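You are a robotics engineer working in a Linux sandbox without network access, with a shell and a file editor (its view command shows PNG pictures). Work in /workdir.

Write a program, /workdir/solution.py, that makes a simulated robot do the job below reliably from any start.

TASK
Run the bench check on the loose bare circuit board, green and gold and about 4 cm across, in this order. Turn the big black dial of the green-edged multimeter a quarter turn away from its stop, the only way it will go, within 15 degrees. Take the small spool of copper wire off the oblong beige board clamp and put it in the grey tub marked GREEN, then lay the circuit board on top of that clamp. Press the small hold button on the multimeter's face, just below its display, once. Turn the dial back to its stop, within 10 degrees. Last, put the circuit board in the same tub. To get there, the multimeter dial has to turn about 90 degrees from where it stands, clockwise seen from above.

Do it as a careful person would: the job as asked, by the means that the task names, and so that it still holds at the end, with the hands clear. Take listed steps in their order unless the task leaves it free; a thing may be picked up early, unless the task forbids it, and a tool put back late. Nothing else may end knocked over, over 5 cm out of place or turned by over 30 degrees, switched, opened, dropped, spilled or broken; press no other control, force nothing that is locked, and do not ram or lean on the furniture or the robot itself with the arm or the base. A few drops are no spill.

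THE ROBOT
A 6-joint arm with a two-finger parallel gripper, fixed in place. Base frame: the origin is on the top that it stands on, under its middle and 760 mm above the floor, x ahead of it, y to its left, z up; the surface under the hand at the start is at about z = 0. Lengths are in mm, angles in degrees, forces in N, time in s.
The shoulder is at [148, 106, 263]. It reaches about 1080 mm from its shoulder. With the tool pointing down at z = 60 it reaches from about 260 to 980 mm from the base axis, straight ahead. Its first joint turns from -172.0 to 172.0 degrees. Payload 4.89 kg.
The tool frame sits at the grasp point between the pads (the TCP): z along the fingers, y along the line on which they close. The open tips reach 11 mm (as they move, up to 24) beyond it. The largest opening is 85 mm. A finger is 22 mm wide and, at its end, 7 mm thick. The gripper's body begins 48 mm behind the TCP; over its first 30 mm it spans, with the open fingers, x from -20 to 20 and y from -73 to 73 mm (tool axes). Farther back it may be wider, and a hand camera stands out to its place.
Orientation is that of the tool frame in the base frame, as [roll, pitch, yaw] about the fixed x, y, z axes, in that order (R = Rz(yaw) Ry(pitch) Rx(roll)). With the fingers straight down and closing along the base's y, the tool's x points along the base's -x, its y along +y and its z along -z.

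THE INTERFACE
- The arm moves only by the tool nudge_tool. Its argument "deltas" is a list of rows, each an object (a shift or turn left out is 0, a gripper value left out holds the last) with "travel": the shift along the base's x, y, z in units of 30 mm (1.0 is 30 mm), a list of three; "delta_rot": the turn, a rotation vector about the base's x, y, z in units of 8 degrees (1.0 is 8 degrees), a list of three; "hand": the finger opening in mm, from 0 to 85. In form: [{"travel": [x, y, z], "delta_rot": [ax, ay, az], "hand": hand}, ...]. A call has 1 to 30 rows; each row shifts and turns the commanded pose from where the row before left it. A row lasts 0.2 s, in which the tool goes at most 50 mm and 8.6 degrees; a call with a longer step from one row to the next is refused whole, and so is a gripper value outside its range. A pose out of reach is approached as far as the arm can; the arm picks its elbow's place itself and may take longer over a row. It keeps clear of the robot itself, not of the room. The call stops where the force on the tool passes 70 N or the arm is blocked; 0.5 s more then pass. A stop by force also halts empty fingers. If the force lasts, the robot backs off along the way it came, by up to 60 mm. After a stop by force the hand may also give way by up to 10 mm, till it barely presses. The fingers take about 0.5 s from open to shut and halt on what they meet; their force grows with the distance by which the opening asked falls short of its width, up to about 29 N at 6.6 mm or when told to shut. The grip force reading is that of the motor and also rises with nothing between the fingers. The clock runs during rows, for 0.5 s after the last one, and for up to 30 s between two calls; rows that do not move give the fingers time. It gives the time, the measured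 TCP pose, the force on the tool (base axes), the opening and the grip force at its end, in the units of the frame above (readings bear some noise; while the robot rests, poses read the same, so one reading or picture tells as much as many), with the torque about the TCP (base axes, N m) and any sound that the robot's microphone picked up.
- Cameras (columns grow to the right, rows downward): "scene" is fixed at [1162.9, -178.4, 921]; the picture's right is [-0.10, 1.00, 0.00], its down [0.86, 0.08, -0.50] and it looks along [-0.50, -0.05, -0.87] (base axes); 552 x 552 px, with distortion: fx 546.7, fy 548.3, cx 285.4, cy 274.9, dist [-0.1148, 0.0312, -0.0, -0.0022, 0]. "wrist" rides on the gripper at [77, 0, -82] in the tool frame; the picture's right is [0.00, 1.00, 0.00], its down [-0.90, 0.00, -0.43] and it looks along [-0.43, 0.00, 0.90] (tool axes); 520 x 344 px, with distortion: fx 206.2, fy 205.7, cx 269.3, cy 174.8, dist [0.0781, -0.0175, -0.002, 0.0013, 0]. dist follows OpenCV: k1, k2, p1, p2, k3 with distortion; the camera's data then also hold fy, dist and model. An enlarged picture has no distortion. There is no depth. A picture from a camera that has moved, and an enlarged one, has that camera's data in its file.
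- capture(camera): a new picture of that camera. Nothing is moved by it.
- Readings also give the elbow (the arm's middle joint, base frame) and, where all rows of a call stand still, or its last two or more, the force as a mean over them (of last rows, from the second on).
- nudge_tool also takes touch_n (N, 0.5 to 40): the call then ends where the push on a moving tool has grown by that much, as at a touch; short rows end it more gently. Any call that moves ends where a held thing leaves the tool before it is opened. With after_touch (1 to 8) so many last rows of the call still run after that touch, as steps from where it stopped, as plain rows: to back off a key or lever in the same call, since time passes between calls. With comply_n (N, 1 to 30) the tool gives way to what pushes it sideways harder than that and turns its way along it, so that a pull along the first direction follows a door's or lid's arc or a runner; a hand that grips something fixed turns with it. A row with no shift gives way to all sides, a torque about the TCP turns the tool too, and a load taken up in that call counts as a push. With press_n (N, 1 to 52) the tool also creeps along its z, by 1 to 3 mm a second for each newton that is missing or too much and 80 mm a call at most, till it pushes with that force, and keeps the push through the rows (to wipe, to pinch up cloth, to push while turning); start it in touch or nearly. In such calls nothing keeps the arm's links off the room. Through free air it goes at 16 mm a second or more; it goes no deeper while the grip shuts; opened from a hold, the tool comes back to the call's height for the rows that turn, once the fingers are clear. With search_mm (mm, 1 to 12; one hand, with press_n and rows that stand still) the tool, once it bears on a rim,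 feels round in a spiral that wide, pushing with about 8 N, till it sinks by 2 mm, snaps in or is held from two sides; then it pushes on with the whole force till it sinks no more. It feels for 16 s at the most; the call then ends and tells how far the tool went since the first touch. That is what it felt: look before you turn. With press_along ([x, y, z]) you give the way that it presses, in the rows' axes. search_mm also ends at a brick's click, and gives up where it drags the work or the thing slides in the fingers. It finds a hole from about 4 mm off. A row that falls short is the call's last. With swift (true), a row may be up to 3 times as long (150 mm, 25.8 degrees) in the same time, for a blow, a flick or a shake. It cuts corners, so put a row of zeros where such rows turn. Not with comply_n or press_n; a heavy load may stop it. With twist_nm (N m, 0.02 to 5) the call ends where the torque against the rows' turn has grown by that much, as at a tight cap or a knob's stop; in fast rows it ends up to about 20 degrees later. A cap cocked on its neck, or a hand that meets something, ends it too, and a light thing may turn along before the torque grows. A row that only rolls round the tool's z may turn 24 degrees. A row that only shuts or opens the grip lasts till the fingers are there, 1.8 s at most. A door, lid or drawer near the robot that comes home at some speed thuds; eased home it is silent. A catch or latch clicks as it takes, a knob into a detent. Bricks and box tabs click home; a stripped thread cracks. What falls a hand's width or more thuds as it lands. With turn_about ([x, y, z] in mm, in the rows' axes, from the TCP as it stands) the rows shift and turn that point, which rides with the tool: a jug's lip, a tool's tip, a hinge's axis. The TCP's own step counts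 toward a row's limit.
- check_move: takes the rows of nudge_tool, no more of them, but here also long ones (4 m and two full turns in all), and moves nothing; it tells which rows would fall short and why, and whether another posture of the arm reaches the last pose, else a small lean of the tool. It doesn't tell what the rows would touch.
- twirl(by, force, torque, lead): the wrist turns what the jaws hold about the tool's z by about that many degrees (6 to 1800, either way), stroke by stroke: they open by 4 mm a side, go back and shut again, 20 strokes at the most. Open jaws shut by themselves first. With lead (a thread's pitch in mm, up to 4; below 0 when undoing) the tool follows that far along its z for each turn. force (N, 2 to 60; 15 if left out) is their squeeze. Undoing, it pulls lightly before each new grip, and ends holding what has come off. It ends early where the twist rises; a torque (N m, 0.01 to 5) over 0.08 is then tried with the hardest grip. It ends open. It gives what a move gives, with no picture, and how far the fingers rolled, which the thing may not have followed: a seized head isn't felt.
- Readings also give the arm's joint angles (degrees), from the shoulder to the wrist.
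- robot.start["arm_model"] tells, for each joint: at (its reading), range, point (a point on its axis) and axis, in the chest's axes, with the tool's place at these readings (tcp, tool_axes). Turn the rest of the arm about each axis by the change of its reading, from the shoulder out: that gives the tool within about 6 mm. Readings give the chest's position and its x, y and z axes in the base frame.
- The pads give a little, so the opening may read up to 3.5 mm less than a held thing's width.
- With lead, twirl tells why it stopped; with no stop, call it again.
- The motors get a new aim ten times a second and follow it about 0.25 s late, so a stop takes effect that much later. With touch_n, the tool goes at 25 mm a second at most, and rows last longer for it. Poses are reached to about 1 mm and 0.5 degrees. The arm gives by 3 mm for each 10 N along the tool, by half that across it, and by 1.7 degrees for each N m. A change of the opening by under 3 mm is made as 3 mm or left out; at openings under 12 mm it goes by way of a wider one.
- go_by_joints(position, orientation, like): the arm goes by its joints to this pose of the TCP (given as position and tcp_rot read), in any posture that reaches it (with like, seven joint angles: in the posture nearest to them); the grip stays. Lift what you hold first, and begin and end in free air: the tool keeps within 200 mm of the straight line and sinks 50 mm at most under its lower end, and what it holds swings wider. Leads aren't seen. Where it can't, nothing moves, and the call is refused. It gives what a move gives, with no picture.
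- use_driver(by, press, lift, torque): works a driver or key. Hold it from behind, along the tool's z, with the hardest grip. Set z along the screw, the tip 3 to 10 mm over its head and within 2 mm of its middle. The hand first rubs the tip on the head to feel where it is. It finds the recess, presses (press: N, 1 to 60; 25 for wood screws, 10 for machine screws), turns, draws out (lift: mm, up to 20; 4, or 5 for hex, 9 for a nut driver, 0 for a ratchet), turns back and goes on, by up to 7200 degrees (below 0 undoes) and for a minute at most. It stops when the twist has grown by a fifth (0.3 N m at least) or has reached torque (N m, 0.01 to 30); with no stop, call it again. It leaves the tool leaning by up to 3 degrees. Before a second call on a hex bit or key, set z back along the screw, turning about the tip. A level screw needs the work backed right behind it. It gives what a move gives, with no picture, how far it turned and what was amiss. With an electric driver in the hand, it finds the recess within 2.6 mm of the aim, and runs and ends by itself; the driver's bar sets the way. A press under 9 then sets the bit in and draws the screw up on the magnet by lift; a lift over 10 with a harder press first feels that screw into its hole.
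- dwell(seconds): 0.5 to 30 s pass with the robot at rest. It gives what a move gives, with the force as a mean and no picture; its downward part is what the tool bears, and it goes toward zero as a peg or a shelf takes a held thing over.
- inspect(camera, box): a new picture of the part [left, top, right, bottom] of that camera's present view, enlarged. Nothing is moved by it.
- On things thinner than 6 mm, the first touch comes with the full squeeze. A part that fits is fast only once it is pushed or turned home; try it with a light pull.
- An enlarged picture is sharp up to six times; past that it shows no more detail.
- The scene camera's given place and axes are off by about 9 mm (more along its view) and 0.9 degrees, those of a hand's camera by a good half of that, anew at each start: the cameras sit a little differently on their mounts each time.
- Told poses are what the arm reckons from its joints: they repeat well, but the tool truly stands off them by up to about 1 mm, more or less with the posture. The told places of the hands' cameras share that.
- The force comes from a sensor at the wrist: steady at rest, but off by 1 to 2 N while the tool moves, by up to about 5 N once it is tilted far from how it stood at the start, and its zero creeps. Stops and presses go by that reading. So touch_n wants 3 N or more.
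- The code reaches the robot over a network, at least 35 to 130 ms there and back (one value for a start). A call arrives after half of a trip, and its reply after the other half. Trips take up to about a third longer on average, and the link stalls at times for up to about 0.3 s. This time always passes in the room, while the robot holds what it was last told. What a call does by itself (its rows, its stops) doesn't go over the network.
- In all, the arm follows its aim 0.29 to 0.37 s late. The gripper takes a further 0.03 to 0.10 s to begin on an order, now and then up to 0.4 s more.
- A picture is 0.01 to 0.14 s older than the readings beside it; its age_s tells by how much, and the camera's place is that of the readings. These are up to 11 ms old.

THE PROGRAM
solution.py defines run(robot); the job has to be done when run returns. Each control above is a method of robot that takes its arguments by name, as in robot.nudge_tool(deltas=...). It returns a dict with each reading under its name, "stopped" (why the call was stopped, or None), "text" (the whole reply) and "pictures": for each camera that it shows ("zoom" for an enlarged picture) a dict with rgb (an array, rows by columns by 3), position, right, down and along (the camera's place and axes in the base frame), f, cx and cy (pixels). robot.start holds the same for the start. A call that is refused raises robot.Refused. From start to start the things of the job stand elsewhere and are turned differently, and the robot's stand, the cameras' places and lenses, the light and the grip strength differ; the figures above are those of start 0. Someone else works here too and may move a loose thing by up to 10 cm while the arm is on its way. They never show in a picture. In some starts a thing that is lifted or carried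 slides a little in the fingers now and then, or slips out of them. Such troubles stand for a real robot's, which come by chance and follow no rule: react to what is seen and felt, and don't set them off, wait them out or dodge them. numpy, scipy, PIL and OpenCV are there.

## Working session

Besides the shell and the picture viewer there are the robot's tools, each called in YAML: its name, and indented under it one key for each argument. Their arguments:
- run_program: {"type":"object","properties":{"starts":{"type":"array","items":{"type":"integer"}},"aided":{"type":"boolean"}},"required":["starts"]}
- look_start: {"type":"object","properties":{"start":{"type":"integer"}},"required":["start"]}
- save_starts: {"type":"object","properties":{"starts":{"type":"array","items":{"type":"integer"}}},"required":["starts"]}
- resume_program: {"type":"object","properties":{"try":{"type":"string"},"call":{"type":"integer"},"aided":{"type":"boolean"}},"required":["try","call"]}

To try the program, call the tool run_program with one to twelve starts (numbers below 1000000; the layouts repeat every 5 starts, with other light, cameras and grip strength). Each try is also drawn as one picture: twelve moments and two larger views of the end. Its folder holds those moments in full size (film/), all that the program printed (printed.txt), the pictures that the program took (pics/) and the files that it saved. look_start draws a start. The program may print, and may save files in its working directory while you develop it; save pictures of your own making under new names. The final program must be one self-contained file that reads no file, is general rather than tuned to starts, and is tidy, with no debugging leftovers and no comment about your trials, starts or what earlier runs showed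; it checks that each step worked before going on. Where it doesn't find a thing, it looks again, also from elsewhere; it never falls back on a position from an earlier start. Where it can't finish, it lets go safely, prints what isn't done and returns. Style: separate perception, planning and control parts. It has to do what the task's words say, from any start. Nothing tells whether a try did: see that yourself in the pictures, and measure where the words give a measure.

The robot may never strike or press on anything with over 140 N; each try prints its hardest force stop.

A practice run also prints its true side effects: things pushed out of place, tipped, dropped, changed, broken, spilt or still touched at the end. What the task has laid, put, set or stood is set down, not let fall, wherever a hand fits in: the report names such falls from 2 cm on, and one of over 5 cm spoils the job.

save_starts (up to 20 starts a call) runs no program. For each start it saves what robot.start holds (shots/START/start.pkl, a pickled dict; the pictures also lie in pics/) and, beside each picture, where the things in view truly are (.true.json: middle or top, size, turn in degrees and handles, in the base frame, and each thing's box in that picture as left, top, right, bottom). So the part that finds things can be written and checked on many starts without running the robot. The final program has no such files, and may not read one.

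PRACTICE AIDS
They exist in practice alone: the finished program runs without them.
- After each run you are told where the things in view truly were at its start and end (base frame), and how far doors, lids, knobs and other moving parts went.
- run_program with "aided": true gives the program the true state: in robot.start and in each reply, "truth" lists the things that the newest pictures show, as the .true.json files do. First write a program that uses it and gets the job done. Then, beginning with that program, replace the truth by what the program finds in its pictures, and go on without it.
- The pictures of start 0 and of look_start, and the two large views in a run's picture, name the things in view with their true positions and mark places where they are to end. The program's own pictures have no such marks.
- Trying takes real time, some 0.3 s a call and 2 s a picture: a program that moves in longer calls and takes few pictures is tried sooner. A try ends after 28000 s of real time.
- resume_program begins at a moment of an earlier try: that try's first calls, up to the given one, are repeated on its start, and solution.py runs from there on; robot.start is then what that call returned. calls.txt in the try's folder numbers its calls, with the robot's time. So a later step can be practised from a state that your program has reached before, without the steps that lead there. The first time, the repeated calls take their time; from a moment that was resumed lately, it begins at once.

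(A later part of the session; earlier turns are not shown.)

View /workdir/pics/a.png

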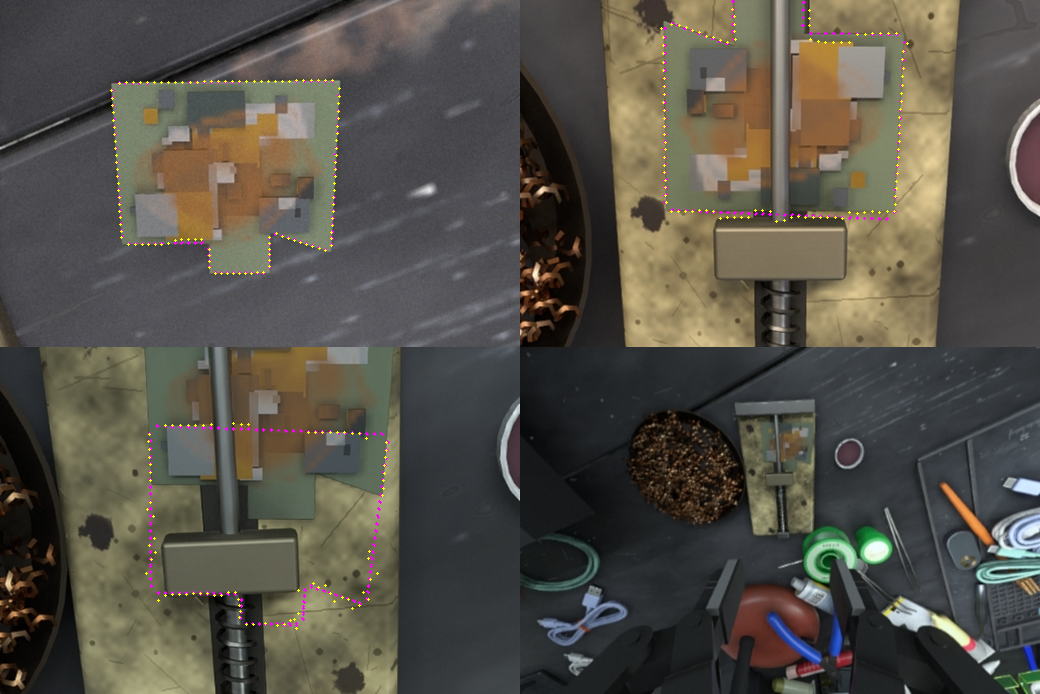

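```bash
cd /workdir; wc -l src/*.py; cat src/a_geometry.py src/b_models.py
```

```text
  101 src/a_geometry.py
  212 src/b_models.py
  321 src/c_vision.py
  284 src/d_planning.py
   87 src/e_control.py
  416 src/f_job.py
 1421 total
"""Bench check on a loose circuit board.

The file has four parts: geometry helpers, perception (models of the things and how
they are found in pictures), planning (where the hand has to be) and control (guarded
moves), followed by the job that ties them together. Lengths are in mm, angles in
degrees, forces in N; a pose is a 4 x 4 matrix in the robot's base frame.
"""
from contextlib import suppress
from dataclasses import dataclass
from functools import lru_cache

import cv2
import numpy as np
from scipy.optimize import least_squares
from scipy.spatial.transform import Rotation

# ====================================================================== geometry

X, Y, Z = np.eye(3)


class Failure(Exception):
    """A step did not work out."""


def unit(vector):
    vector = np.asarray(vector, float)
    return vector / np.linalg.norm(vector, axis=-1, keepdims=True)


def level(vector):
    """The horizontal part of a vector."""
    return np.asarray(vector, float) * (1, 1, 0)


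def pose(position=(0, 0, 0), rotation=np.eye(3)):
    matrix = np.eye(4)
    matrix[:3, :3], matrix[:3, 3] = rotation, position
    return matrix


def shift(x=0.0, y=0.0, z=0.0):
    return pose((x, y, z))


def turn(axis, degrees):
    return pose(rotation=Rotation.from_rotvec(unit(axis) * degrees, degrees=True).as_matrix())


def offset(values):
    """The pose for three shifts followed by a rotation vector."""
    return pose(values[:3], Rotation.from_rotvec(values[3:6], degrees=True).as_matrix())


def place(frame):
    return frame[:3, 3]


def axis(frame, vector):
    """A direction given in the frame's axes, in the base's axes."""
    return frame[:3, :3] @ np.asarray(vector, float)


def carry(frame, points):
    """Points given in the frame, in the base frame."""
    return np.asarray(points, float) @ frame[:3, :3].T + place(frame)


def aimed(position, z_axis, x_towards):
    """The pose with this z axis whose x axis is as near as can be to a direction."""
    z_axis = unit(z_axis)
    x_axis = unit(x_towards - z_axis * np.dot(x_towards, z_axis))
    return pose(position, np.column_stack([x_axis, np.cross(z_axis, x_axis), z_axis]))


def at_height(frame, height):
    return shift(z=height - frame[2, 3]) @ frame


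def heading(vector):
    return np.degrees(np.arctan2(vector[1], vector[0]))


def wrapped(degrees):
    return (degrees + 180) % 360 - 180


def rotation_between(start, end):
    """The rotation vector, in the base's axes, that turns one pose into the other."""
    return Rotation.from_matrix(end[:3, :3] @ start[:3, :3].T).as_rotvec(degrees=True)


def distance(a, b):
    return float(np.linalg.norm(np.asarray(a) - b))


def tilt(frame):
    """The angle between the frame's z axis and the vertical line."""
    return np.degrees(np.arccos(min(1.0, abs(frame[2, 2]))))


# ============================================================ perception: models

def box(x0, y0, x1, y1):
    return np.array([(x0, y0), (x1, y0), (x1, y1), (x0, y1)], float)


def oval(x, y, radius_x, radius_y=None):
    angles = np.linspace(0, 2 * np.pi, 48, endpoint=False)
    return np.column_stack([x + radius_x * np.cos(angles), y + (radius_y or radius_x) * np.sin(angles)])


@dataclass
class Patch:
    """A level polygon of one colour. Later patches cover earlier ones; None is any colour."""
    corners: np.ndarray
    height: float
    colour: tuple


@dataclass
class Edge:
    """A line that runs anticlockwise round its surface, seen from above."""
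    corners: np.ndarray
    height: object      # one for the whole line, or one for each corner
    contrast: int = 0   # +1: lighter than its surroundings, -1: darker, 0: either
    facing: int = 0     # on a wall: +1 counts while the wall's outside is in view, -1 while it isn't
    closed: bool = True

    def samples(self, spacing):
        """Rows of (point, outward normal, contrast, facing) spread along the line."""
        corners = np.column_stack([self.corners, np.broadcast_to(self.height, len(self.corners))]).astype(float)
        if self.closed:
            corners = np.vstack([corners, corners[0]])
        rows = []
        for corner, side in zip(corners, np.diff(corners, axis=0)):
            count = max(1, int(np.linalg.norm(side) / spacing))
            for share in (np.arange(count) + 1) / (count + 1):
                rows.append([*(corner + share * side), *unit(np.cross(side, Z)), self.contrast, self.facing])
        return rows


class Model:
    """What a thing looks like, in its own frame."""

    def __init__(self, name, patches, edges, grain, rest, sway, min_score, min_fit, turns=24, period=360,
                 leans=(0,), backdrops=(), min_colour=0.3, capture=None, faintest=2.0, plain=0.0):
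        self.name = name
        self.grain = grain        # size of the smallest feature that the coarse search uses
        self.rest = rest          # its pose when it stands on the bench at the origin
        self.sway = np.array(sway, float)   # how far a fit may stray from a guess, per degree of freedom
        self.capture = capture or 0.8 * grain   # how far from a guess its edges are sought
        self.faintest = faintest                # weakest edge that counts, in grey levels per pixel
        self.plain = plain                      # lines thinner than this are wiped out before that
        self.rests = [rest @ turn(Y, lean) for lean in leans]
        self.turns, self.period = turns, period
        self.min_score = min_score   # colour match that is worth a closer look
        self.min_fit = min_fit       # share of the edges that has to be seen to be sure
        self.min_colour = min_colour   # colour match that is needed with it
        rows = np.array([row for edge in edges for row in edge.samples(grain / 3)])
        self.edge_points, self.edge_normals = rows[:, :3], rows[:, 3:6]
        self.edge_contrast, self.edge_facing = rows[:, 6], rows[:, 7]
        self.spots, self.spot_patch = self._spots(patches)
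        colours = [patch.colour or (0, 0, 0) for patch in patches]
        # The first patch may stand for what lies round the thing: its colour is then each backdrop's in turn.
        self.palettes = [np.float32([first if colour == colours[0] else colour for colour in colours])
                         for first in backdrops or colours[:1]]
        self.own_spots = self.spot_patch >= bool(backdrops)

    def aspect(self, frame, sight):
        """The model that shows the thing to a camera in this direction, and that model's pose."""
        return self, frame

    def _spots(self, patches):
        """A grid of points over the patches, and for each the patch that shows there."""
        corners = np.vstack([patch.corners for patch in patches])
        low, high = corners.min(0), corners.max(0)
        counts = np.round((high - low) / self.grain).astype(int)
        xs, ys = (low[k] + (np.arange(counts[k]) + 0.5) * (high[k] - low[k]) / counts[k] for k in (0, 1))
        spots, owners = [], []
        for x in xs:
            for y in ys:
                inside = [k for k, patch in enumerate(patches)
                          if cv2.pointPolygonTest(np.float32(patch.corners), (x, y), False) > 0]
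                if inside and patches[inside[-1]].colour:
                    spots.append((x, y, patches[inside[-1]].height))
                    owners.append(inside[-1])
        return np.array(spots), np.array(owners)


BENCH_GREY = (72, 70, 68)
MID_GREY = (120, 120, 120)
TUB_GREY = (175, 175, 175)

# The meter's frame lies on its tilted face, at the dial's pivot, with y towards the display.
DIAL_TOP = 14.3
RIDGE_WIDTH = 9
POINTER_SPAN = (9.5, 17.0)
BUTTON = np.array([-28.3, 44.3, 2.8])
PANEL = box(-34.56, -33.58, 34.56, 33.58)
DISPLAY = box(-31.3, 61.3, 31.3, 96.0)
METER = Model(
    "multimeter",
    [Patch(box(-45, -63, 45, 108), -3, (55, 135, 105)), Patch(box(-37, -58, 37, 108), 0, (90, 84, 76)),
     Patch(PANEL, 0, (205, 195, 170)), Patch(oval(0, 0, 20), 6, (42, 42, 42)),
     Patch(DISPLAY, 3, (125, 132, 105)), Patch(box(2, -63, 36, -40), 10, None)],
    [Edge(PANEL, 0, +1), Edge(DISPLAY, 3, +1)],
    grain=9, rest=shift(z=56) @ turn(X, 25.5), sway=(30, 30, 30, 5, 5, 20), min_score=0.4, min_fit=0.75)

# The tub's frame lies in the middle of its underside, with y along its length.
TUB_RIM = 45
TUB_FLOOR = 4


def tub_walls(half_width, half_length, height, facing):
    corners = box(-half_width, -half_length, half_width, half_length)
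    return [Edge([a + 10 * unit(b - a), b - 10 * unit(b - a)], height, +1, facing, closed=False)
            for a, b in zip(corners, np.roll(corners, -1, axis=0))]


TUB = Model(
    "tub",
    [Patch(box(-72, -96, 72, 96), 25, BENCH_GREY), Patch(box(-60, -84, 60, 84), 25, None),
     Patch(box(-50, -72, 50, 72), TUB_RIM, TUB_GREY)],
    tub_walls(52.5, 75, TUB_RIM, -1) + tub_walls(52, 70.5, 1, +1),
    grain=12, rest=shift(z=3), sway=(30, 30, 1.5, 0.2, 0.2, 20), min_score=0.5, min_fit=0.72,
    turns=12, period=180, capture=32, faintest=7, plain=4)

# The clamp's frame lies under the middle of its plate, with y towards its fixed jaw.
PLATE_TOP = 11
JAW = np.array([0.0, 1.0, 20.0])    # middle of the sliding jaw's top, the highest part of the clamp
CLAMP = Model(
    "board clamp",
    [Patch(box(-42, -56, 42, 70), 5, BENCH_GREY), Patch(box(-30, -56, 30, 49), PLATE_TOP, (150, 135, 90)),
     Patch(box(-5, -56, 5, 49), PLATE_TOP, (55, 55, 52)), Patch(box(-30, 49, 30, 57), 18, (100, 96, 90)),
     Patch(oval(0, -4, 17, 20), 25, None)],
    [Edge([(30, -54), (30, 46)], PLATE_TOP, +1, closed=False), Edge([(-30, 46), (-30, -54)], PLATE_TOP, +1, closed=False),
     Edge([(-28, -55.5), (-8, -55.5)], PLATE_TOP, +1, closed=False), Edge([(8, -55.5), (28, -55.5)], PLATE_TOP, +1, closed=False),
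     Edge([(4.8, 16), (4.8, 45)], PLATE_TOP, -1, closed=False), Edge([(-4.8, 45), (-4.8, 16)], PLATE_TOP, -1, closed=False),
     Edge([(-28, 49.3), (28, 49.3)], 18, 0, closed=False), Edge([(28, 57), (-28, 57)], 18, +1, closed=False)],
    grain=7, rest=shift(), sway=(20, 20, 1.5, 0.2, 0.2, 20), min_score=0.35, min_fit=0.7)

# The spool's frame lies in the middle of its top.
SPOOL_WIDTH = 27
SPOOL_HEIGHT = 18
HOLE = 5.4
SPOOL = Model(
    "spool",
    [Patch(oval(0, 0, SPOOL_WIDTH / 2), 0, (140, 132, 125)), Patch(oval(0, 0, HOLE), 0, (45, 42, 40))],
    [Edge(oval(0, 0, SPOOL_WIDTH / 2), 0), Edge(oval(0, 0, HOLE), 0, -1)],
    grain=2.7, rest=shift(z=SPOOL_HEIGHT), sway=(10, 10, 25, 1, 1, 0.01), min_score=0.65, min_fit=0.8,
    turns=1)


def spool_picture(angle):
    """The patches and edges of a spool whose axis is tipped from the line of sight, z, towards x."""
    def ring(radius, along):
        return carry(turn(Y, angle), np.column_stack([oval(0, 0, radius), np.broadcast_to(along, 48)]))

    def patch(colour, *rings):
        points = np.vstack(rings)
        return Patch(cv2.convexHull(np.float32(points[:, :2]))[:, 0], points[:, 2].mean(), colour)

    def edge(points, **kind):
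        return Edge(points[:, :2], points[:, 2], **kind)

    rim, core, face, inside = SPOOL_WIDTH / 2, 11.5, SPOOL_HEIGHT / 2, 7.0
    flange = patch(MID_GREY, ring(rim, face), ring(rim, inside))
    patches = [patch(MID_GREY, ring(rim + 5, face + 5), ring(rim + 5, -face - 5)),
               patch(MID_GREY, ring(rim + 1, face + 1), ring(rim + 1, -face - 1)),
               patch((185, 110, 68), ring(core, inside), ring(core, -inside)), flange]
    sides = np.array([ring(core, along)[[12, 36]] for along in np.linspace(inside, -inside, 9)[:-1]])
    winding = np.vstack([sides[:, 0], ring(core, -inside)[12:37], sides[::-1, 1]])
    winding = winding[[cv2.pointPolygonTest(flange.corners, (x, y), True) < -1 for x, y, _ in winding]]
    edges = [edge(ring(rim, np.where(oval(0, 0, 1)[:, 0] > 0, face, inside)))]
    edges += [edge(winding, closed=False)] * (len(winding) > 1) + [edge(ring(HOLE, face)[::2], contrast=-1)] * (angle < 70)
    return patches, edges


class FallenSpool(Model):
    """The spool lying any way up. Its frame lies in its middle, with z along its axis."""

    def __init__(self, angle=0):
        super().__init__("fallen spool", *spool_picture(angle), grain=2.7, rest=shift(z=15), sway=(10, 10, 10, 40, 40, 0.01),
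                         min_score=0.5, min_fit=0.65, min_colour=0.42, turns=12, leans=(90, 72, 55, 38, 20), capture=3,
                         backdrops=(MID_GREY, BENCH_GREY, TUB_GREY))

    def aspect(self, frame, sight):
        spindle = axis(frame, Z) * np.copysign(1, axis(frame, Z) @ sight)
        angle = np.degrees(np.arccos(min(1.0, spindle @ unit(sight))))
        return tipped_spool(round(angle)), aimed(place(frame), sight, spindle + 1e-6 * axis(frame, X))


tipped_spool = lru_cache(maxsize=None)(FallenSpool)
FALLEN_SPOOL = FallenSpool()

# The board's frame lies on its sheet, at its centre of weight, with y towards its tab.
BOARD_WIDTH = 42
BOARD_SHEET = 1.2
BOARD_OUTLINE = np.array([(-21, -16.5), (21, -16.5), (21, 13.5), (4, 13.5), (4, 19.5), (-8, 19.5), (-8, 11.4),
                          (-20.1, 15.4)])
BOARD_PATCHES = [
    Patch(BOARD_OUTLINE, 0, (122, 132, 98)), Patch(oval(0, 1, 14, 9), 1, (160, 112, 68)),
    Patch(box(-16, 4, -6, 11), 1, (108, 104, 102)), Patch(box(-4, -15.5, 7, -9), 1, (88, 90, 82)),
    Patch(box(2.5, 5, 9, 12), 1, (185, 140, 60)), Patch(box(-10, -9, 2, -2), 1, (175, 125, 58)),
    Patch(box(9, 3, 17, 11), 1, (180, 176, 168)), Patch(box(-16.5, -13, -10, -6.5), 1, (175, 168, 160))]
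BOARD = Model(
    "circuit board", [Patch(box(-28, -24, 28, 26), 0, BENCH_GREY)] + BOARD_PATCHES,
    [Edge(BOARD_OUTLINE, 0, facing=-1), Edge(BOARD_OUTLINE, -0.7, facing=+1)],
    grain=4, rest=shift(z=BOARD_SHEET), sway=(10, 10, 15, 3, 3, 20), min_score=0.52, min_fit=0.75,
    backdrops=(BENCH_GREY, TUB_GREY))
```

```bash
cd /workdir; cat src/c_vision.py
```

```text
# ============================================================ perception: pictures

# Lightness and two colour differences, weighted so that colour counts as much as light.
FEATURES = np.array([[0.33, 0.34, 0.33], [1.2, -1.2, 0.0], [0.4, 0.4, -0.8]], np.float32).T


class View:
    """A picture with its camera. `fingertip` is the outer corner of what the hand hides in it."""

    def __init__(self, picture, correction=np.eye(4), fingertip=None):
        self.rgb = np.asarray(picture["rgb"], np.float32)
        self.size = np.array(self.rgb.shape[1::-1])
        self.told = aimed(picture["position"], picture["along"], np.asarray(picture["right"]))
        self.camera = self.told @ correction
        self.focal = np.array([picture["f"], picture.get("fy") or picture["f"]])
        self.centre = np.array([picture["cx"], picture["cy"]])
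        self.lens = np.zeros(5) if picture.get("dist") is None else np.asarray(picture["dist"])
        self.blind = None if fingertip is None else np.abs(self.rays(fingertip))

    def rays(self, points, camera=None):
        camera = self.camera if camera is None else camera
        local = (np.asarray(points) - place(camera)) @ camera[:3, :3]
        return local[..., :2] / np.maximum(local[..., 2:], 1e-3)

    def project(self, points, camera=None):
        x, y = np.moveaxis(np.clip(self.rays(points, camera), -1.7, 1.7), -1, 0)
        k1, k2, p1, p2, k3 = self.lens
        r2 = x * x + y * y
        gain = 1 + r2 * (k1 + r2 * (k2 + r2 * k3))
        bent = [x * gain + 2 * p1 * x * y + p2 * (r2 + 2 * x * x), y * gain + p1 * (r2 + 2 * y * y) + 2 * p2 * x * y]
        return self.centre + self.focal * np.stack(bent, axis=-1)

    def sees(self, points, margin=1):
        pixels, rays = self.project(points), self.rays(points)
        seen = np.all((pixels > margin) & (pixels < self.size - 1 - margin) & (np.abs(rays) < 1.7), axis=-1)
        if self.blind is not None:
            below = rays[..., 1] - self.blind[1]
            seen &= (below < 0) | (np.abs(rays[..., 0]) > self.blind[0] + 1.4 * below)
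        return seen

    def scale(self, point):
        """Pixels per mm at a point."""
        return self.focal[0] / max(50.0, (point - place(self.camera)) @ axis(self.camera, Z))

    def blurred(self, sigma, thinnest=0):
        """The picture smoothed, and without lines thinner than so many pixels."""
        image = self.rgb if thinnest < 1 else np.float32(cv2.medianBlur(np.uint8(self.rgb), 2 * int(thinnest) + 1))
        return cv2.GaussianBlur(image, (0, 0), max(sigma, 0.3))


def read(image, pixels):
    """The image's values at a two-dimensional array of pixel positions."""
    return cv2.remap(image, np.float32(pixels), None, cv2.INTER_LINEAR, borderMode=cv2.BORDER_REPLICATE)


def likeness(sums, colours, spot_count):
    """Correlation of picture and model, from per-patch sums of (features, their square, 1)."""
    counts, totals = sums[..., 4], sums[..., :3]
    count = np.maximum(counts.sum(0), 1)
    model_mean = np.tensordot(counts, colours, (0, 0)) / count[..., None]
    seen_mean = totals.sum(0) / count[..., None]
    model_spread = np.tensordot(counts, (colours ** 2).sum(1), (0, 0)) / count - (model_mean ** 2).sum(-1)
    seen_spread = sums[..., 3].sum(0) / count - (seen_mean ** 2).sum(-1)
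    shared = np.einsum("kijc,kc->ij", totals, colours) / count - (model_mean * seen_mean).sum(-1)
    model_spread = np.maximum(model_spread, 1)
    score = shared / np.sqrt(model_spread * (np.maximum(seen_spread, 0) + 0.05 * model_spread))
    return score * np.clip(count / spot_count * 1.6, 0, 1)


def scan(view, model, rest, centre, reach, fine=False, keep=1):
    """The best (score, pose) for the model standing within `reach` of `centre`, by its colours."""
    step = model.grain / 3 * (1 if fine else 2)
    turns = model.turns * (3 if fine and model.turns > 1 else 1)
    stances = [turn(Z, k * model.period / turns) @ rest for k in range(turns)]
    aspects = [model.aspect(stance, place(view.camera) - centre if fine else Z) for stance in stances]
    spot_sets = [(carry(frame, look.spots), look.spot_patch) for look, frame in aspects]
    all_spots = np.vstack([spots for spots, _ in spot_sets])
    cells, border = int(reach / step), int(np.abs(all_spots[:, :2]).max() / step) + 2
    line = step * np.arange(-cells - border, cells + border + 1)
    ground = np.stack(np.meshgrid(line, line, [0.0], indexing="ij"), axis=-1)[:, :, 0] + centre
    layer_gap = max(2.0, step)
    image = view.blurred(0.3 * model.grain * view.scale(centre)) @ FEATURES
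    layers = {}
    for layer in set(np.round(all_spots[:, 2] / layer_gap)):
        points = ground + Z * layer * layer_gap
        values = read(image, view.project(points))
        stack = np.dstack([values, (values ** 2).sum(-1), np.ones(values.shape[:2], np.float32)])
        layers[layer] = stack * view.sees(points)[..., None]
    used = np.argwhere(layers[min(layers)][border:-border, border:-border, 4] > 0)
    if len(used) == 0:
        return []
    low = np.maximum(used.min(0) - border, 0)
    size = np.minimum(used.max(0) + border, 2 * cells) + 1 - low
    best, best_stance = np.full(size, -1.0), np.zeros(size, int)
    for number, (spots, patches) in enumerate(spot_sets):
        starts = np.round(spots[:, :2] / step).astype(int) + border + low
        sums = np.zeros((len(model.palettes[0]), *size, 5), np.float32)
        for (i, j), layer, patch in zip(starts, np.round(spots[:, 2] / layer_gap), patches):
            sums[patch] += layers[layer][i:i + size[0], j:j + size[1]]
        score = np.max([likeness(sums, colours @ FEATURES, len(spots)) for colours in model.palettes], axis=0)
        best_stance[score > best] = number
        best = np.maximum(best, score)
    found, apart = [], int(0.6 * border)
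    while len(found) < keep and best.max() > 0:
        i, j = np.unravel_index(best.argmax(), best.shape)
        found.append((best[i, j], pose(ground[i + low[0] + border, j + low[1] + border]) @ stances[best_stance[i, j]]))
        best[max(0, i - apart):i + apart, max(0, j - apart):j + apart] = -1
    return found


def colour_match(view, model, frame):
    """Correlation of the picture's colours with the model's own, at one pose."""
    model, frame = model.aspect(frame, place(view.camera) - place(frame))
    points = carry(frame, model.spots)
    chosen = model.own_spots & view.sees(points)
    if chosen.sum() < 8:
        return 0.0
    image = view.blurred(0.3 * model.grain * view.scale(place(frame)))
    seen, wanted = read(image, view.project(points[None, chosen]))[0], model.palettes[0][model.spot_patch[chosen]]
    seen, wanted = (((colours - colours.mean(0)) @ FEATURES).ravel() for colours in (seen, wanted))
    return float(seen @ wanted / max(1.0, np.linalg.norm(seen) * np.linalg.norm(wanted)))


@dataclass
class Trace:
    """Where a picture shows a model's edge points, measured across the edges."""
    view: View
    points: np.ndarray
    normals: np.ndarray
    pixels: np.ndarray
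    sought: float

    def misses(self, frame, camera=None):
        return ((self.view.project(carry(frame, self.points), camera) - self.pixels) * self.normals).sum(1)


def trace(view, model, frame, reach):
    """Look for the model's edges up to `reach` mm from where the pose puts them."""
    to_own = np.linalg.inv(frame)
    model, frame = model.aspect(frame, place(view.camera) - place(frame))
    points, outward = carry(frame, model.edge_points), model.edge_normals @ frame[:3, :3].T
    showing = model.edge_facing * ((place(view.camera) - points) * outward).sum(1) >= 0
    chosen = showing & view.sees(points, 3)
    sought = max(chosen.sum(), 0.4 * showing.sum())
    if not chosen.any():
        return Trace(view, np.zeros((0, 3)), np.zeros((0, 2)), np.zeros((0, 2)), sought)
    span = max(2.5, reach * view.scale(place(frame)))
    points, outward, contrast = points[chosen], outward[chosen], model.edge_contrast[chosen, None]
    pixels = view.project(points)
    along = unit(view.project(points + 0.1 * np.cross(axis(frame, Z), outward)) - pixels)
    normals = along[:, ::-1] * (1, -1)
    normals *= np.sign(((view.project(points + 0.1 * outward) - pixels) * normals).sum(1))[:, None]
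    steps = np.linspace(-span, span, 2 * int(2 * span) + 1)
    image = view.blurred(0.8, model.plain * view.scale(place(frame)))
    profile = np.mean([read(image, (pixels + side * along)[:, None] + steps[:, None] * normals[:, None])
                       for side in (-2, -1, 0, 1, 2)], axis=0)
    fall = -np.gradient(profile, steps, axis=1)
    strength = np.where(contrast == 0, np.linalg.norm(fall @ FEATURES, axis=-1), contrast * fall.mean(-1))
    before, middle, after = strength[:, :-2], strength[:, 1:-1], strength[:, 2:]
    peaks = np.where((middle >= before) & (middle > after), middle, 0)
    best = np.argmax(peaks * np.exp(-(steps[1:-1] / span) ** 2), axis=1)
    pick = (np.arange(len(best)), best)
    bend = np.minimum(before[pick] - 2 * middle[pick] + after[pick], -1e-6)
    across = steps[best + 1] + (steps[1] - steps[0]) * (before[pick] - after[pick]) / (2 * bend)
    clear = peaks[pick] > model.faintest
    return Trace(view, carry(to_own, points[clear]), normals[clear], (pixels + across[:, None] * normals)[clear], sought)


def solve(traces, guess, sway, slack, mount_sway=()):
    """The pose that best explains the traces and, if it may sway too, the camera's correction."""
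    spread = np.concatenate([sway, mount_sway])

    def errors(values):
        frame = guess @ offset(values[:6] * spread[:6])
        mount = offset(values[6:] * spread[6:]) if len(mount_sway) else None
        misses = np.concatenate([t.misses(frame, None if mount is None else t.view.told @ mount) for t in traces])
        softened = np.sign(misses) * np.sqrt(np.log1p((misses / slack) ** 2))
        return np.concatenate([softened, values])

    values = least_squares(errors, np.zeros(len(spread)), x_scale="jac", max_nfev=40).x * spread
    return guess @ offset(values[:6]), offset(values[6:]) if len(mount_sway) else None


@dataclass
class Sighting:
    """A thing's pose, the share of its edges that the picture bears out, and how well its colours match."""
    pose: np.ndarray
    fit: float
    colour: float
    trace: Trace


def fit(view, model, guess, sway=None):
    """Settle a guessed pose on the edges in a picture. The lean is freed only once the place is found."""
    sway = model.sway if sway is None else np.asarray(sway, float)
    frame, scale = guess, view.scale(place(guess))
    for reach, lean in zip(np.geomspace(model.capture, 0.15 * model.grain, 5), (0.1, 0.1, 1, 1, 1)):
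        found = trace(view, model, frame, reach)
        if len(found.points) < 0.5 * found.sought:
            return Sighting(frame, 0.0, 0.0, found)
        frame, _ = solve([found], frame, sway * (1, 1, 1, lean, lean, 1), max(0.4, 0.2 * reach * scale))
    found = trace(view, model, frame, 0.4 * model.grain)
    agreed = np.abs(found.misses(frame)) < max(1.0, 0.1 * model.grain * scale)
    return Sighting(frame, agreed.sum() / found.sought, colour_match(view, model, frame), found)


def best_fit(view, model, guesses, sway=None):
    return max((fit(view, model, guess, sway) for guess in guesses), key=lambda seen: seen.fit + 0.3 * seen.colour)


def recognise(view, model, guess, reach):
    """The best of the fits from the guess, from the best colour match near it and, in doubt, from next to that."""
    ground = place(guess) - Z * model.rest[2, 3]
    matches = [match for rest in model.rests for _, match in scan(view, model, rest, ground, reach, fine=True)]
    seen = best_fit(view, model, [guess] + matches)
    if 0.3 < seen.fit < 0.92:
        seen = best_fit(view, model, [seen.pose @ pose(1.1 * model.grain * way) for way in (0 * X, X, -X, Y, -Y)])
    return seen


def pointer_angle(view, meter):
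    """How far clockwise from its stop the dial's white pointer stands."""
    angles = np.arange(-180, 180, 0.5)
    ways = np.column_stack([np.sin(np.radians(angles)), np.cos(np.radians(angles)), 0 * angles])
    line = ways[:, None] * np.linspace(*POINTER_SPAN, 12)[:, None] + Z * DIAL_TOP
    light = view.blurred(0.35 * view.scale(place(meter))).mean(-1)
    middle, left, right = (read(light, view.project(carry(meter, line + side * np.cross(ways, Z)[:, None])))
                           for side in (0, -2.0, 2.0))
    stripe = np.percentile(middle - np.maximum(left, right), 30, axis=1)
    if stripe.max() < 8:
        return None
    apart = wrapped(angles - angles[stripe.argmax()])
    weights = np.clip(stripe - stripe.max() / 2, 0, None) * (np.abs(apart) < 8)
    return angles[stripe.argmax()] + np.average(apart, weights=weights)


class Thing:
    """One of the job's things: the ways it can lie, and how and where it was last seen or left."""

    def __init__(self, *models):
        self.models, self.model, self.pose = models, models[0], None
        self.name = self.model.name
        self.handled = False    # only then can it have fallen over

    def ways(self):
        return sorted(self.models, key=lambda model: model is not self.model) if self.handled else [self.model]


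class Eyes:
    """Takes pictures and finds things in them."""

    def __init__(self, robot, arm):
        self.robot, self.arm = robot, arm
        self.first = {camera: View(picture) for camera, picture in robot.start["pictures"].items()}
        self.mount = np.linalg.inv(arm.pose) @ self.first["wrist"].told
        self.correction = np.eye(4)

    def _view(self, picture, camera, hidden=True):
        if camera == "scene":
            return View(picture)
        corner = (22 if self.arm.holding else 13, self.arm.opening / 2 + 14, FINGERTIP)
        return View(picture, self.correction, carry(self.arm.pose, corner) if hidden else None)

    def wide(self, camera="wrist"):
        return self._view(self.robot.capture(camera=camera)["pictures"][camera], camera)

    def enlarged(self, points, camera="wrist", hidden=True):
        """An enlarged picture that takes in these points."""
        lens = self.first[camera]
        pixels = lens.project(points, self.arm.pose @ self.mount @ self.correction if camera == "wrist" else None)
        low, high = np.clip(pixels.min(0), 0, lens.size), np.clip(pixels.max(0), 0, lens.size)
        half = lens.size / 2 * np.clip(((high - low) / lens.size).max(), 1 / 6, 0.95)
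        middle = np.clip((low + high) / 2, half, lens.size - half)
        corners = [int(value) for value in (*(middle - half), *(middle + half))]
        return self._view(self.robot.inspect(camera=camera, box=corners)["pictures"]["zoom"], camera, hidden)

    def confirm(self, model, guess, camera="wrist", margin=14):
        """Look closely at where a thing should be; a sighting if it is there."""
        outline = carry(guess, model.edge_points + margin * model.edge_normals)
        seen = recognise(self.enlarged(outline, camera), model, guess, margin)
        min_fit = model.min_fit * (1.0 if camera == "wrist" else 0.8)
        return seen if seen.fit >= min_fit and seen.colour >= model.min_colour else None

    def at_hand(self, model, expected):
        """The pose of a thing at or between the fingers: as expected in case of doubt, None if it is gone."""
        view = self.enlarged(carry(expected, model.edge_points + 14 * model.edge_normals), hidden=model is METER)
        slides = [pose(axis(self.arm.pose, (x, 0, z))) @ expected for x in range(-12, 13, 4) for z in (-5, 0, 5)]
        slides.sort(key=lambda frame: -colour_match(view, model, frame))
        seen = best_fit(view, model, [expected] + slides[:2], (3, 3, 5, 10, 10, 5))
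        if seen.fit >= 0.6 and seen.colour >= model.min_colour:
            return seen.pose
        return expected if colour_match(view, model, expected) >= model.min_colour else None

    def search(self, thing, view, centre, reach, camera="wrist"):
        """Look closely at the likeliest places in a wide picture until the thing is found."""
        for model in thing.ways():
            for score, guess in scan(view, model, model.rests[0], centre, reach, keep=4):
                seen = self.confirm(model, guess, camera) if score >= model.min_score else None
                if seen:
                    thing.model, thing.pose = model, seen.pose
                    return seen
        return None

    def find_again(self, thing):
        """Find a thing where it was, or near there if it has fallen or someone has moved it."""
        expected, thing.pose = thing.pose, None
        seen = self.confirm(thing.model, expected)
        if seen:
            thing.pose = seen.pose
        return seen or self.search(thing, self.wide(), level(place(expected)), 150)

    def calibrate(self, sightings):
        """Work out how the hand's camera sits on its mount from several sightings of the meter."""
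        traces, meter = [seen.trace for seen in sightings], sightings[0].pose
        for slack in (8.0, 2.0, 0.7):
            meter, self.correction = solve(traces, meter, METER.sway, slack, (5, 5, 5, 0.7, 0.7, 0.7))
        misses = np.concatenate([t.misses(meter, t.view.told @ self.correction) / t.view.scale(place(meter))
                                 for t in traces])
        return meter, np.percentile(np.abs(misses), 80)
```

```bash
cd /workdir; cat src/d_planning.py src/e_control.py
```

```text
# ====================================================================== planning

FINGERTIP = 24          # how far the shut fingers reach beyond the TCP
PAD_HALF = 11           # half the width of a finger
STAND = 60 * X          # a point on the axis of the arm's first joint
WRIST_ASIDE = 133       # how far the wrist lies beside the plane of the upper arm
WRIST_BACK = 242        # how far the wrist lies behind the TCP
NEAREST = 295           # nearer to the first joint than this, the elbow folds too far for an upright hand
CRUISE = 150            # TCP height for travelling with empty fingers
OVER_LAMP = 390         # TCP height that clears everything that stands on the bench


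def tip_reach(opening):
    """How far the fingertips reach beyond the TCP at an opening."""
    return float(np.interp(opening, (0, 15, 30, 45, 60, 85), (FINGERTIP, 23.9, 23.2, 21.7, 18.9, 10.9)))


def camera_heading(frame):
    """Which way the hand's camera stands out, seen from above, whatever the hand's lean."""
    x_axis, z_axis = axis(frame, X), axis(frame, Z)
    return heading(x_axis - z_axis * x_axis[2] / z_axis[2])


def radius(point):
    return float(np.linalg.norm(level(point - STAND)))


def outward(point):
    return unit(level(point - STAND))


def bearing(frame):
    """The angle of the arm's first joint with the hand at this pose."""
    wrist = carry(frame, -WRIST_BACK * Z)
    return heading(outward(wrist)) - np.degrees(np.arcsin(min(1.0, WRIST_ASIDE / radius(wrist))))


def wrist_roll(frame):
    """The hand's turn from 0 to 360; at both ends the last joint meets its stop."""
    return (camera_heading(frame) - bearing(frame)) % 360


def roll_margin(frame):
    return 180 - abs(wrist_roll(frame) - 180)


def strained(frame):
    """The pose a little nearer to the limit of the arm's reach: what reaches this, reaches the pose with ease."""
    return pose((10 if radius(place(frame)) > 550 else -8) * outward(place(frame))) @ frame


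def tipped(frame, degrees):
    """The hand tipped about its TCP so that its wrist comes nearer to the robot, or goes further if below 0."""
    way = axis(frame, Z) + np.tan(np.radians(degrees)) * outward(place(frame))
    return aimed(place(frame), way, axis(frame, X))


def pitched(frame):
    """The pose, then the same turned further and further about the line between the fingertips, to ease the reach."""
    way = np.sign(axis(frame, X) @ outward(place(frame))) * (1 if radius(place(frame)) > 550 else -1)
    tips = tip_reach(BOARD_WIDTH)
    return [frame @ shift(z=tips) @ turn(Y, way * degrees) @ shift(z=-tips) for degrees in (0, 5, 10, 16, 23)]


def eased(count):
    """Shares of a move done after each row, starting and ending slowly; `count` rows at full pace."""
    rows = int(np.ceil(count)) + 2 if count > 1 else 1
    pace = np.minimum(np.minimum(np.arange(1, rows + 1), np.arange(rows, 0, -1)), 3)
    return np.cumsum(pace) / pace.sum()


def path(start, end, pace):
    """One pose per row from start to end, turning the way that keeps the wrist off its stop."""
    swing = wrist_roll(end) - wrist_roll(start) + wrapped(bearing(end) - bearing(start))
    if np.linalg.norm(rotation_between(start, end)) < 10:
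        swing = wrapped(swing)
    lean = np.degrees(np.arccos(np.clip(axis(start, Z) @ axis(end, Z), -1, 1)))
    nearest = min(NEAREST, radius(place(start)), radius(place(end)))
    poses = []
    for share in eased(max(distance(place(start), place(end)) / pace, (abs(swing) + lean) / 7)):
        between = (1 - share) * start + share * end
        position = place(between)
        position += outward(position) * max(0.0, nearest - radius(position))
        poses.append(aimed(position, axis(between, Z), axis(turn(Z, camera_heading(start) + share * swing), X)))
    return poses


def within_limits(poses):
    """The poses after the first, with more put in wherever a step is too long for one row."""
    rows = []
    for a, b in zip(poses, poses[1:]):
        travel, rotation = place(b) - place(a), rotation_between(a, b)
        count = int(max(np.linalg.norm(travel) / 48, np.linalg.norm(rotation) / 8.2)) + 1
        for share in np.arange(1, count + 1) / count:
            rows.append(pose(place(a) + share * travel, axis(offset([0, 0, 0, *(share * rotation)]), a[:3, :3])))
    return rows


def backed_off(frame, back, aside=0.0):
    """The hand drawn back along its fingers, and away from its camera so that this sees past them."""
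    return frame @ shift(x=-aside, z=-back)


def with_tips_at(frame, opening):
    """The TCP's pose that puts the fingertips at the frame's origin."""
    return backed_off(frame, tip_reach(opening))


class Bench:
    """Routes over the bench. The meter faces the bench's open side; shelves hang over the other."""

    def __init__(self, meter):
        self.front = -unit(level(axis(meter, Y)))
        self.lane = level(place(meter)) + 230 * self.front
        self.along = np.cross(self.front, Z)
        self.along *= np.sign(self.along @ self.lane)   # away from the robot

    def depth(self, point):
        """How far behind the free lane a point lies."""
        return (self.lane - point) @ self.front

    def in_lane(self, frame):
        """The pose drawn out from among the things on the bench."""
        way = level(axis(frame, X))
        way = way if way @ self.front > 0.8 else self.front
        frame = pose(way * max(0.0, self.depth(place(frame))) / (way @ self.front)) @ frame
        while radius(place(frame)) < NEAREST:
            frame = pose(5 * self.along) @ frame
        return frame

    def free_spot(self, frame):
        """An upright hand over the free table, where it has room to rock."""
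        position = place(self.in_lane(frame)) + 30 * self.front
        while radius(position) < NEAREST + 40:
            position += 5 * self.along
        return self.hand(position, level(axis(frame, X)))

    def route(self, start, end):
        """Waypoints for empty fingers between two poses above the things."""
        if distance(level(place(start)), level(place(end))) < 150:
            return [end]
        return [at_height(self.in_lane(frame), max(CRUISE, frame[2, 3])) for frame in (start, end)] + [end]

    def carry_route(self, start, end):
        """Waypoints for a thing in the fingers: no higher than its two ends need."""
        return [self.in_lane(start), self.in_lane(end), end]

    def hand(self, position, camera_side, lean=0.0):
        """The hand pointing down, its wrist leaning towards the open side."""
        return aimed(position, -Z - np.tan(np.radians(lean)) * self.front, camera_side)

    def stations(self, round_number):
        """Poses from which the hand's camera takes in the bench and the table before it; others in each round."""
        stagger = 110 * np.sin(2.4 * round_number)
        poses = [self.hand(self.lane + (stagger - back) * self.along + out * self.front + 280 * Z, self.front, lean)
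                 for out, lean in ((0, 18), (120, 0), (380, 0)) for back in (170, 520, -180, 870)]
        return [frame for frame in poses if NEAREST - 40 < radius(place(frame)) < 840]

    def over(self, point, closing, camera_side):
        """The hand over a point, closing along a line, its camera on the given side if the wrist allows."""
        options = [self.hand(point, way * np.cross(closing, Z)) for way in (1, -1)]
        return max(options, key=lambda frame: (min(roll_margin(frame), 30), axis(frame, X) @ camera_side))

    def views_of(self, grasp):
        """Poses that look down on a grasp. Under the shelves the wrist leans out, far off it leans in."""
        lean = np.clip((self.depth(place(grasp)) - 110) / 8, 0, 15)
        hand = self.hand(place(grasp), level(axis(grasp, X)), lean)
        for more in (0, 10, 20, 30):
            yield backed_off(tipped(hand, more if radius(place(grasp)) > 550 else -more), 115, 40)

    def spool_grasp(self, spool):
        """Fingertips just short of the upright spool's foot. Near the robot the wrist leans away from it."""
        foot = place(spool) - (SPOOL_HEIGHT - 3) * Z
        lean = np.clip((NEAREST - 5 - radius(foot)) / 3, 0, 28)
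        closing = np.cross(outward(foot), Z) if lean else self.along
        return tipped(self.over(foot + PAD_HALF * np.sin(np.radians(lean)) * Z, closing, self.front), -lean)

    def fallen_spool_grasp(self, spool, by_faces):
        """Fingertips below the middle of a fallen spool, on its two faces or else on its rims."""
        spindle = axis(spool, Z)
        return self.over(place(spool) - 8 * Z, spindle if by_faces else np.cross(spindle, Z), self.front)

    def board_grasp(self, board):
        """Fingertips on the two straight sides of the board, as low as the lower of them."""
        sag = BOARD_WIDTH / 2 * abs(axis(board, X)[2])
        return self.over(place(board) - sag * Z, axis(board, X), self.front)

    def board_push(self, board):
        """The edge of the shut fingertips on the board's middle, and the way to slide it to an easier place."""
        middle, shortfall = place(board), NEAREST - radius(place(board))
        lean = 8 + np.clip(shortfall / 3.5, 0, 24)
        hand = tipped(self.over(middle, np.cross(outward(middle), Z), self.front), -lean)
        edge = shift(x=-PAD_HALF * np.sign(-axis(hand, X)[2]), z=-FINGERTIP)
        return hand @ edge, (shortfall + 15) * outward(middle) if shortfall > 0 else 35 * self.front

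    def tub_place(self, tub, taken):
        """Fingertips on the tub's floor, closing along its length. `taken` leads from its middle to a thing in it."""
        length = axis(tub, Y) * np.sign(axis(tub, Y) @ self.front)
        across = axis(self.over(place(tub), length, -self.along), X)
        slot = -24 if taken is None else -20 * np.sign(taken @ across)
        return self.hand(place(tub) + 8 * length + slot * across + TUB_FLOOR * Z, across, lean=6)

    def clamp_place(self, clamp, held):
        """The TCP's pose that balances the held board level on the clamp's sliding jaw."""
        options = [clamp @ pose(JAW + BOARD_SHEET * Z) @ turn(Z, yaw) @ np.linalg.inv(held) for yaw in (0, 180)]
        return max(options, key=lambda frame: (min(roll_margin(frame), 30), axis(frame, X) @ self.front))

    def rock_angle(self, grasp, side):
        """How far the hand may tip to one side before its wrist gets in among the lamp and shelves."""
        inward = -side * axis(grasp, X) @ self.front
        room = 130 - self.depth(place(grasp))
        return 25.0 if inward < 0.1 else float(np.clip(np.degrees(room / (265 * inward)), 5, 25))


def overhang(model, frame, height):
    """How far a held thing at this pose reaches below a height."""
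    if model is FALLEN_SPOOL:
        lowest = frame[2, 3] - np.hypot(SPOOL_WIDTH, SPOOL_HEIGHT) / 2
    else:
        lowest = carry(frame, model.edge_points - model.rest[2, 3] * Z)[:, 2].min()
    return max(0.0, height - lowest)


def resting(model, frame, height):
    """The pose in which a thing let go of here comes to rest on a surface at this height."""
    if model is not FALLEN_SPOOL:
        frame = pose(place(frame)) @ turn(Z, heading(axis(frame, X))) @ model.rest
    return at_height(frame, height + model.rest[2, 3])


def lies_in(tub, point):
    x, y, z = carry(np.linalg.inv(tub), point)
    return abs(x) < 50 and abs(y) < 72 and z < TUB_RIM


def lies_on(clamp, point):
    x, y, z = carry(np.linalg.inv(clamp), point)
    return abs(x) < 25 and abs(y) < 45 and z > PLATE_TOP - 3


def ground_in_view(frame):
    """The middle of what the hand's camera sees of the bench top."""
    way = axis(frame, (-0.2, 0, 1))
    camera = carry(frame, (77, 0, -82))
    return camera - way * camera[2] / way[2]


def meter_views(meter, back, lean=8, forward=0, roll=0):
    """Poses that look at the meter's face, each leaning further towards the robot than the last."""
    for more in (0, 8, 16, 26):
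        wrist = Z + np.tan(np.radians(lean + more)) * toward_robot(meter) - np.tan(np.radians(forward)) * Y
        view = backed_off(meter @ aimed(10 * Y, -wrist, axis(turn(Z, roll), -Y)), back, 25)
        if roll_margin(view) > 25:
            yield view


def dial_turn(meter, start, end, lean, flipped):
    """One pose per row for fingers that hold the dial's ridge and turn it clockwise from start to end."""
    leaning = axis(turn(Z, (start + end) / 2), toward_robot(meter))
    fingers = aimed(7.5 * Z, -Z - np.tan(np.radians(lean)) * leaning, Y if flipped else -Y)
    angles = start + (end - start) * np.concatenate([[0], eased(abs(end - start) / 4)])
    return [backed_off(meter @ turn(Z, -angle) @ fingers, FINGERTIP) for angle in angles]


def toward_robot(meter):
    """The direction in the meter's face, in its own axes, that leads towards the robot."""
    return unit(level(-place(meter) @ meter[:3, :3]))


def button_touch(meter, height):
    """The edge of the shut fingertips `height` over the button's top."""
    lean, side = np.radians(18), np.sign(toward_robot(meter)[0])
    fingers = aimed(BUTTON + Z * height, (-side * np.sin(lean), 0, -np.cos(lean)), side * X)
    return meter @ fingers @ shift(x=-PAD_HALF, z=-FINGERTIP)


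def rocking(grasp, side, angle, depth):
    """Poses that tip the hand about one corner of its pads and back, pressing that corner down."""
    corner = shift(x=side * PAD_HALF, z=tip_reach(BOARD_WIDTH))
    out = [shift(z=-depth * share) @ grasp @ corner @ turn(Y, -side * angle * share) @ np.linalg.inv(corner)
           for share in np.linspace(0, 1, 7)]
    return out[1:] + out[-1:] + out[-2::-1]


# ======================================================================= control

class Arm:
    """Guarded moves of the hand. `aim` is the commanded pose, `pose` the measured one."""

    def __init__(self, robot):
        self.robot = robot
        self._note(robot.start)
        self.aim = self.pose
        self.holding = None     # width of the thing in the fingers

    def _note(self, reply):
        self.pose = pose(reply["position"], Rotation.from_euler("xyz", reply["tcp_rot"], degrees=True).as_matrix())
        self.opening = reply["gripper_width"]
        self.stop = reply.get("stopped")
        self.clicked = "click" in reply.get("text", "").partition("heard:")[2]

    def _nudge(self, rows, **guard):
        try:
            self._note(self.robot.nudge_tool(deltas=rows, **guard))
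        except self.robot.Refused as refusal:
            self.aim = self.pose
            raise Failure(f"a move was refused: {refusal}") from refusal
        if self.stop:
            self.aim = self.pose

    def _rows(self, poses, opening=None):
        rows = [{"travel": ((place(b) - place(a)) / 30).tolist(), "delta_rot": (rotation_between(a, b) / 8).tolist()}
                for a, b in zip([self.aim, *poses], poses)]
        if opening is not None:
            rows[0]["hand"] = float(opening)
        return rows

    def follow(self, poses, opening=None, touch=None):
        """Go through the poses, one per row. True if a touch of the given force ended the move."""
        guard = {} if touch is None else {"touch_n": touch}
        poses = within_limits([self.aim, *poses])
        for first in range(0, len(poses), 30):
            part = poses[first:first + 30]
            rows, self.aim = self._rows(part, opening), part[-1]
            self._nudge(rows, **guard)
            if self.holding and (self.opening < self.holding - 4 or "left the tool" in (self.stop or "")):
                self.holding = None
                raise Failure("the load slipped out of the fingers")
            if self.stop and "as much as was asked" in self.stop:
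                return True
            if self.stop:
                raise Failure(self.stop)
        return False

    def move(self, *waypoints, pace=45, opening=None):
        """Move through free air, slowing down at each waypoint."""
        self.follow([frame for a, b in zip([self.aim, *waypoints], waypoints) for frame in path(a, b, pace)], opening)
        if distance(place(self.pose), place(self.aim)) > 6 or np.linalg.norm(rotation_between(self.pose, self.aim)) > 4:
            self.aim = self.pose
            raise Failure("the arm fell short of its goal")

    def settle(self):
        """Take out most of what is left between the commanded and the measured place."""
        goal = self.aim
        for _ in range(3):
            error = place(goal) - place(self.pose)
            if np.linalg.norm(error * (1, 1, 0.5)) < 0.7:
                return
            self.follow([pose(0.6 * error) @ goal])
            self.aim = goal

    def feel(self, goal, force=4, pace=1.5):
        """Creep towards a goal. True if the hand touched something on the way."""
        return self.follow(path(self.aim, goal, pace), touch=force)

    def reaches(self, *waypoints):
        poses = [frame for a, b in zip([self.aim, *waypoints], waypoints) for frame in path(a, b, 45)]
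        poses = [poses[k] for k in np.unique(np.linspace(0, len(poses) - 1, 30).round().astype(int))]
        return "short" not in self.robot.check_move(deltas=self._rows(poses))["text"]

    def fingers(self, *openings):
        """Bring the fingers to each of these openings in turn."""
        self.holding = None
        self._nudge([{"hand": float(opening)} for opening in openings])

    def grip(self, width, give, short=12):
        """Ease the fingers shut, to `short` less than a thing's width. The pads may sink into it by `give`."""
        self.fingers(*np.arange(max(0, width - short), self.opening - 2, 3)[::-1])
        if self.stop or not width - give < self.opening < width + 3:
            raise Failure(self.stop or f"the fingers shut to {self.opening:.0f} mm, not to {width:.0f} mm")
        self.holding = self.opening
```

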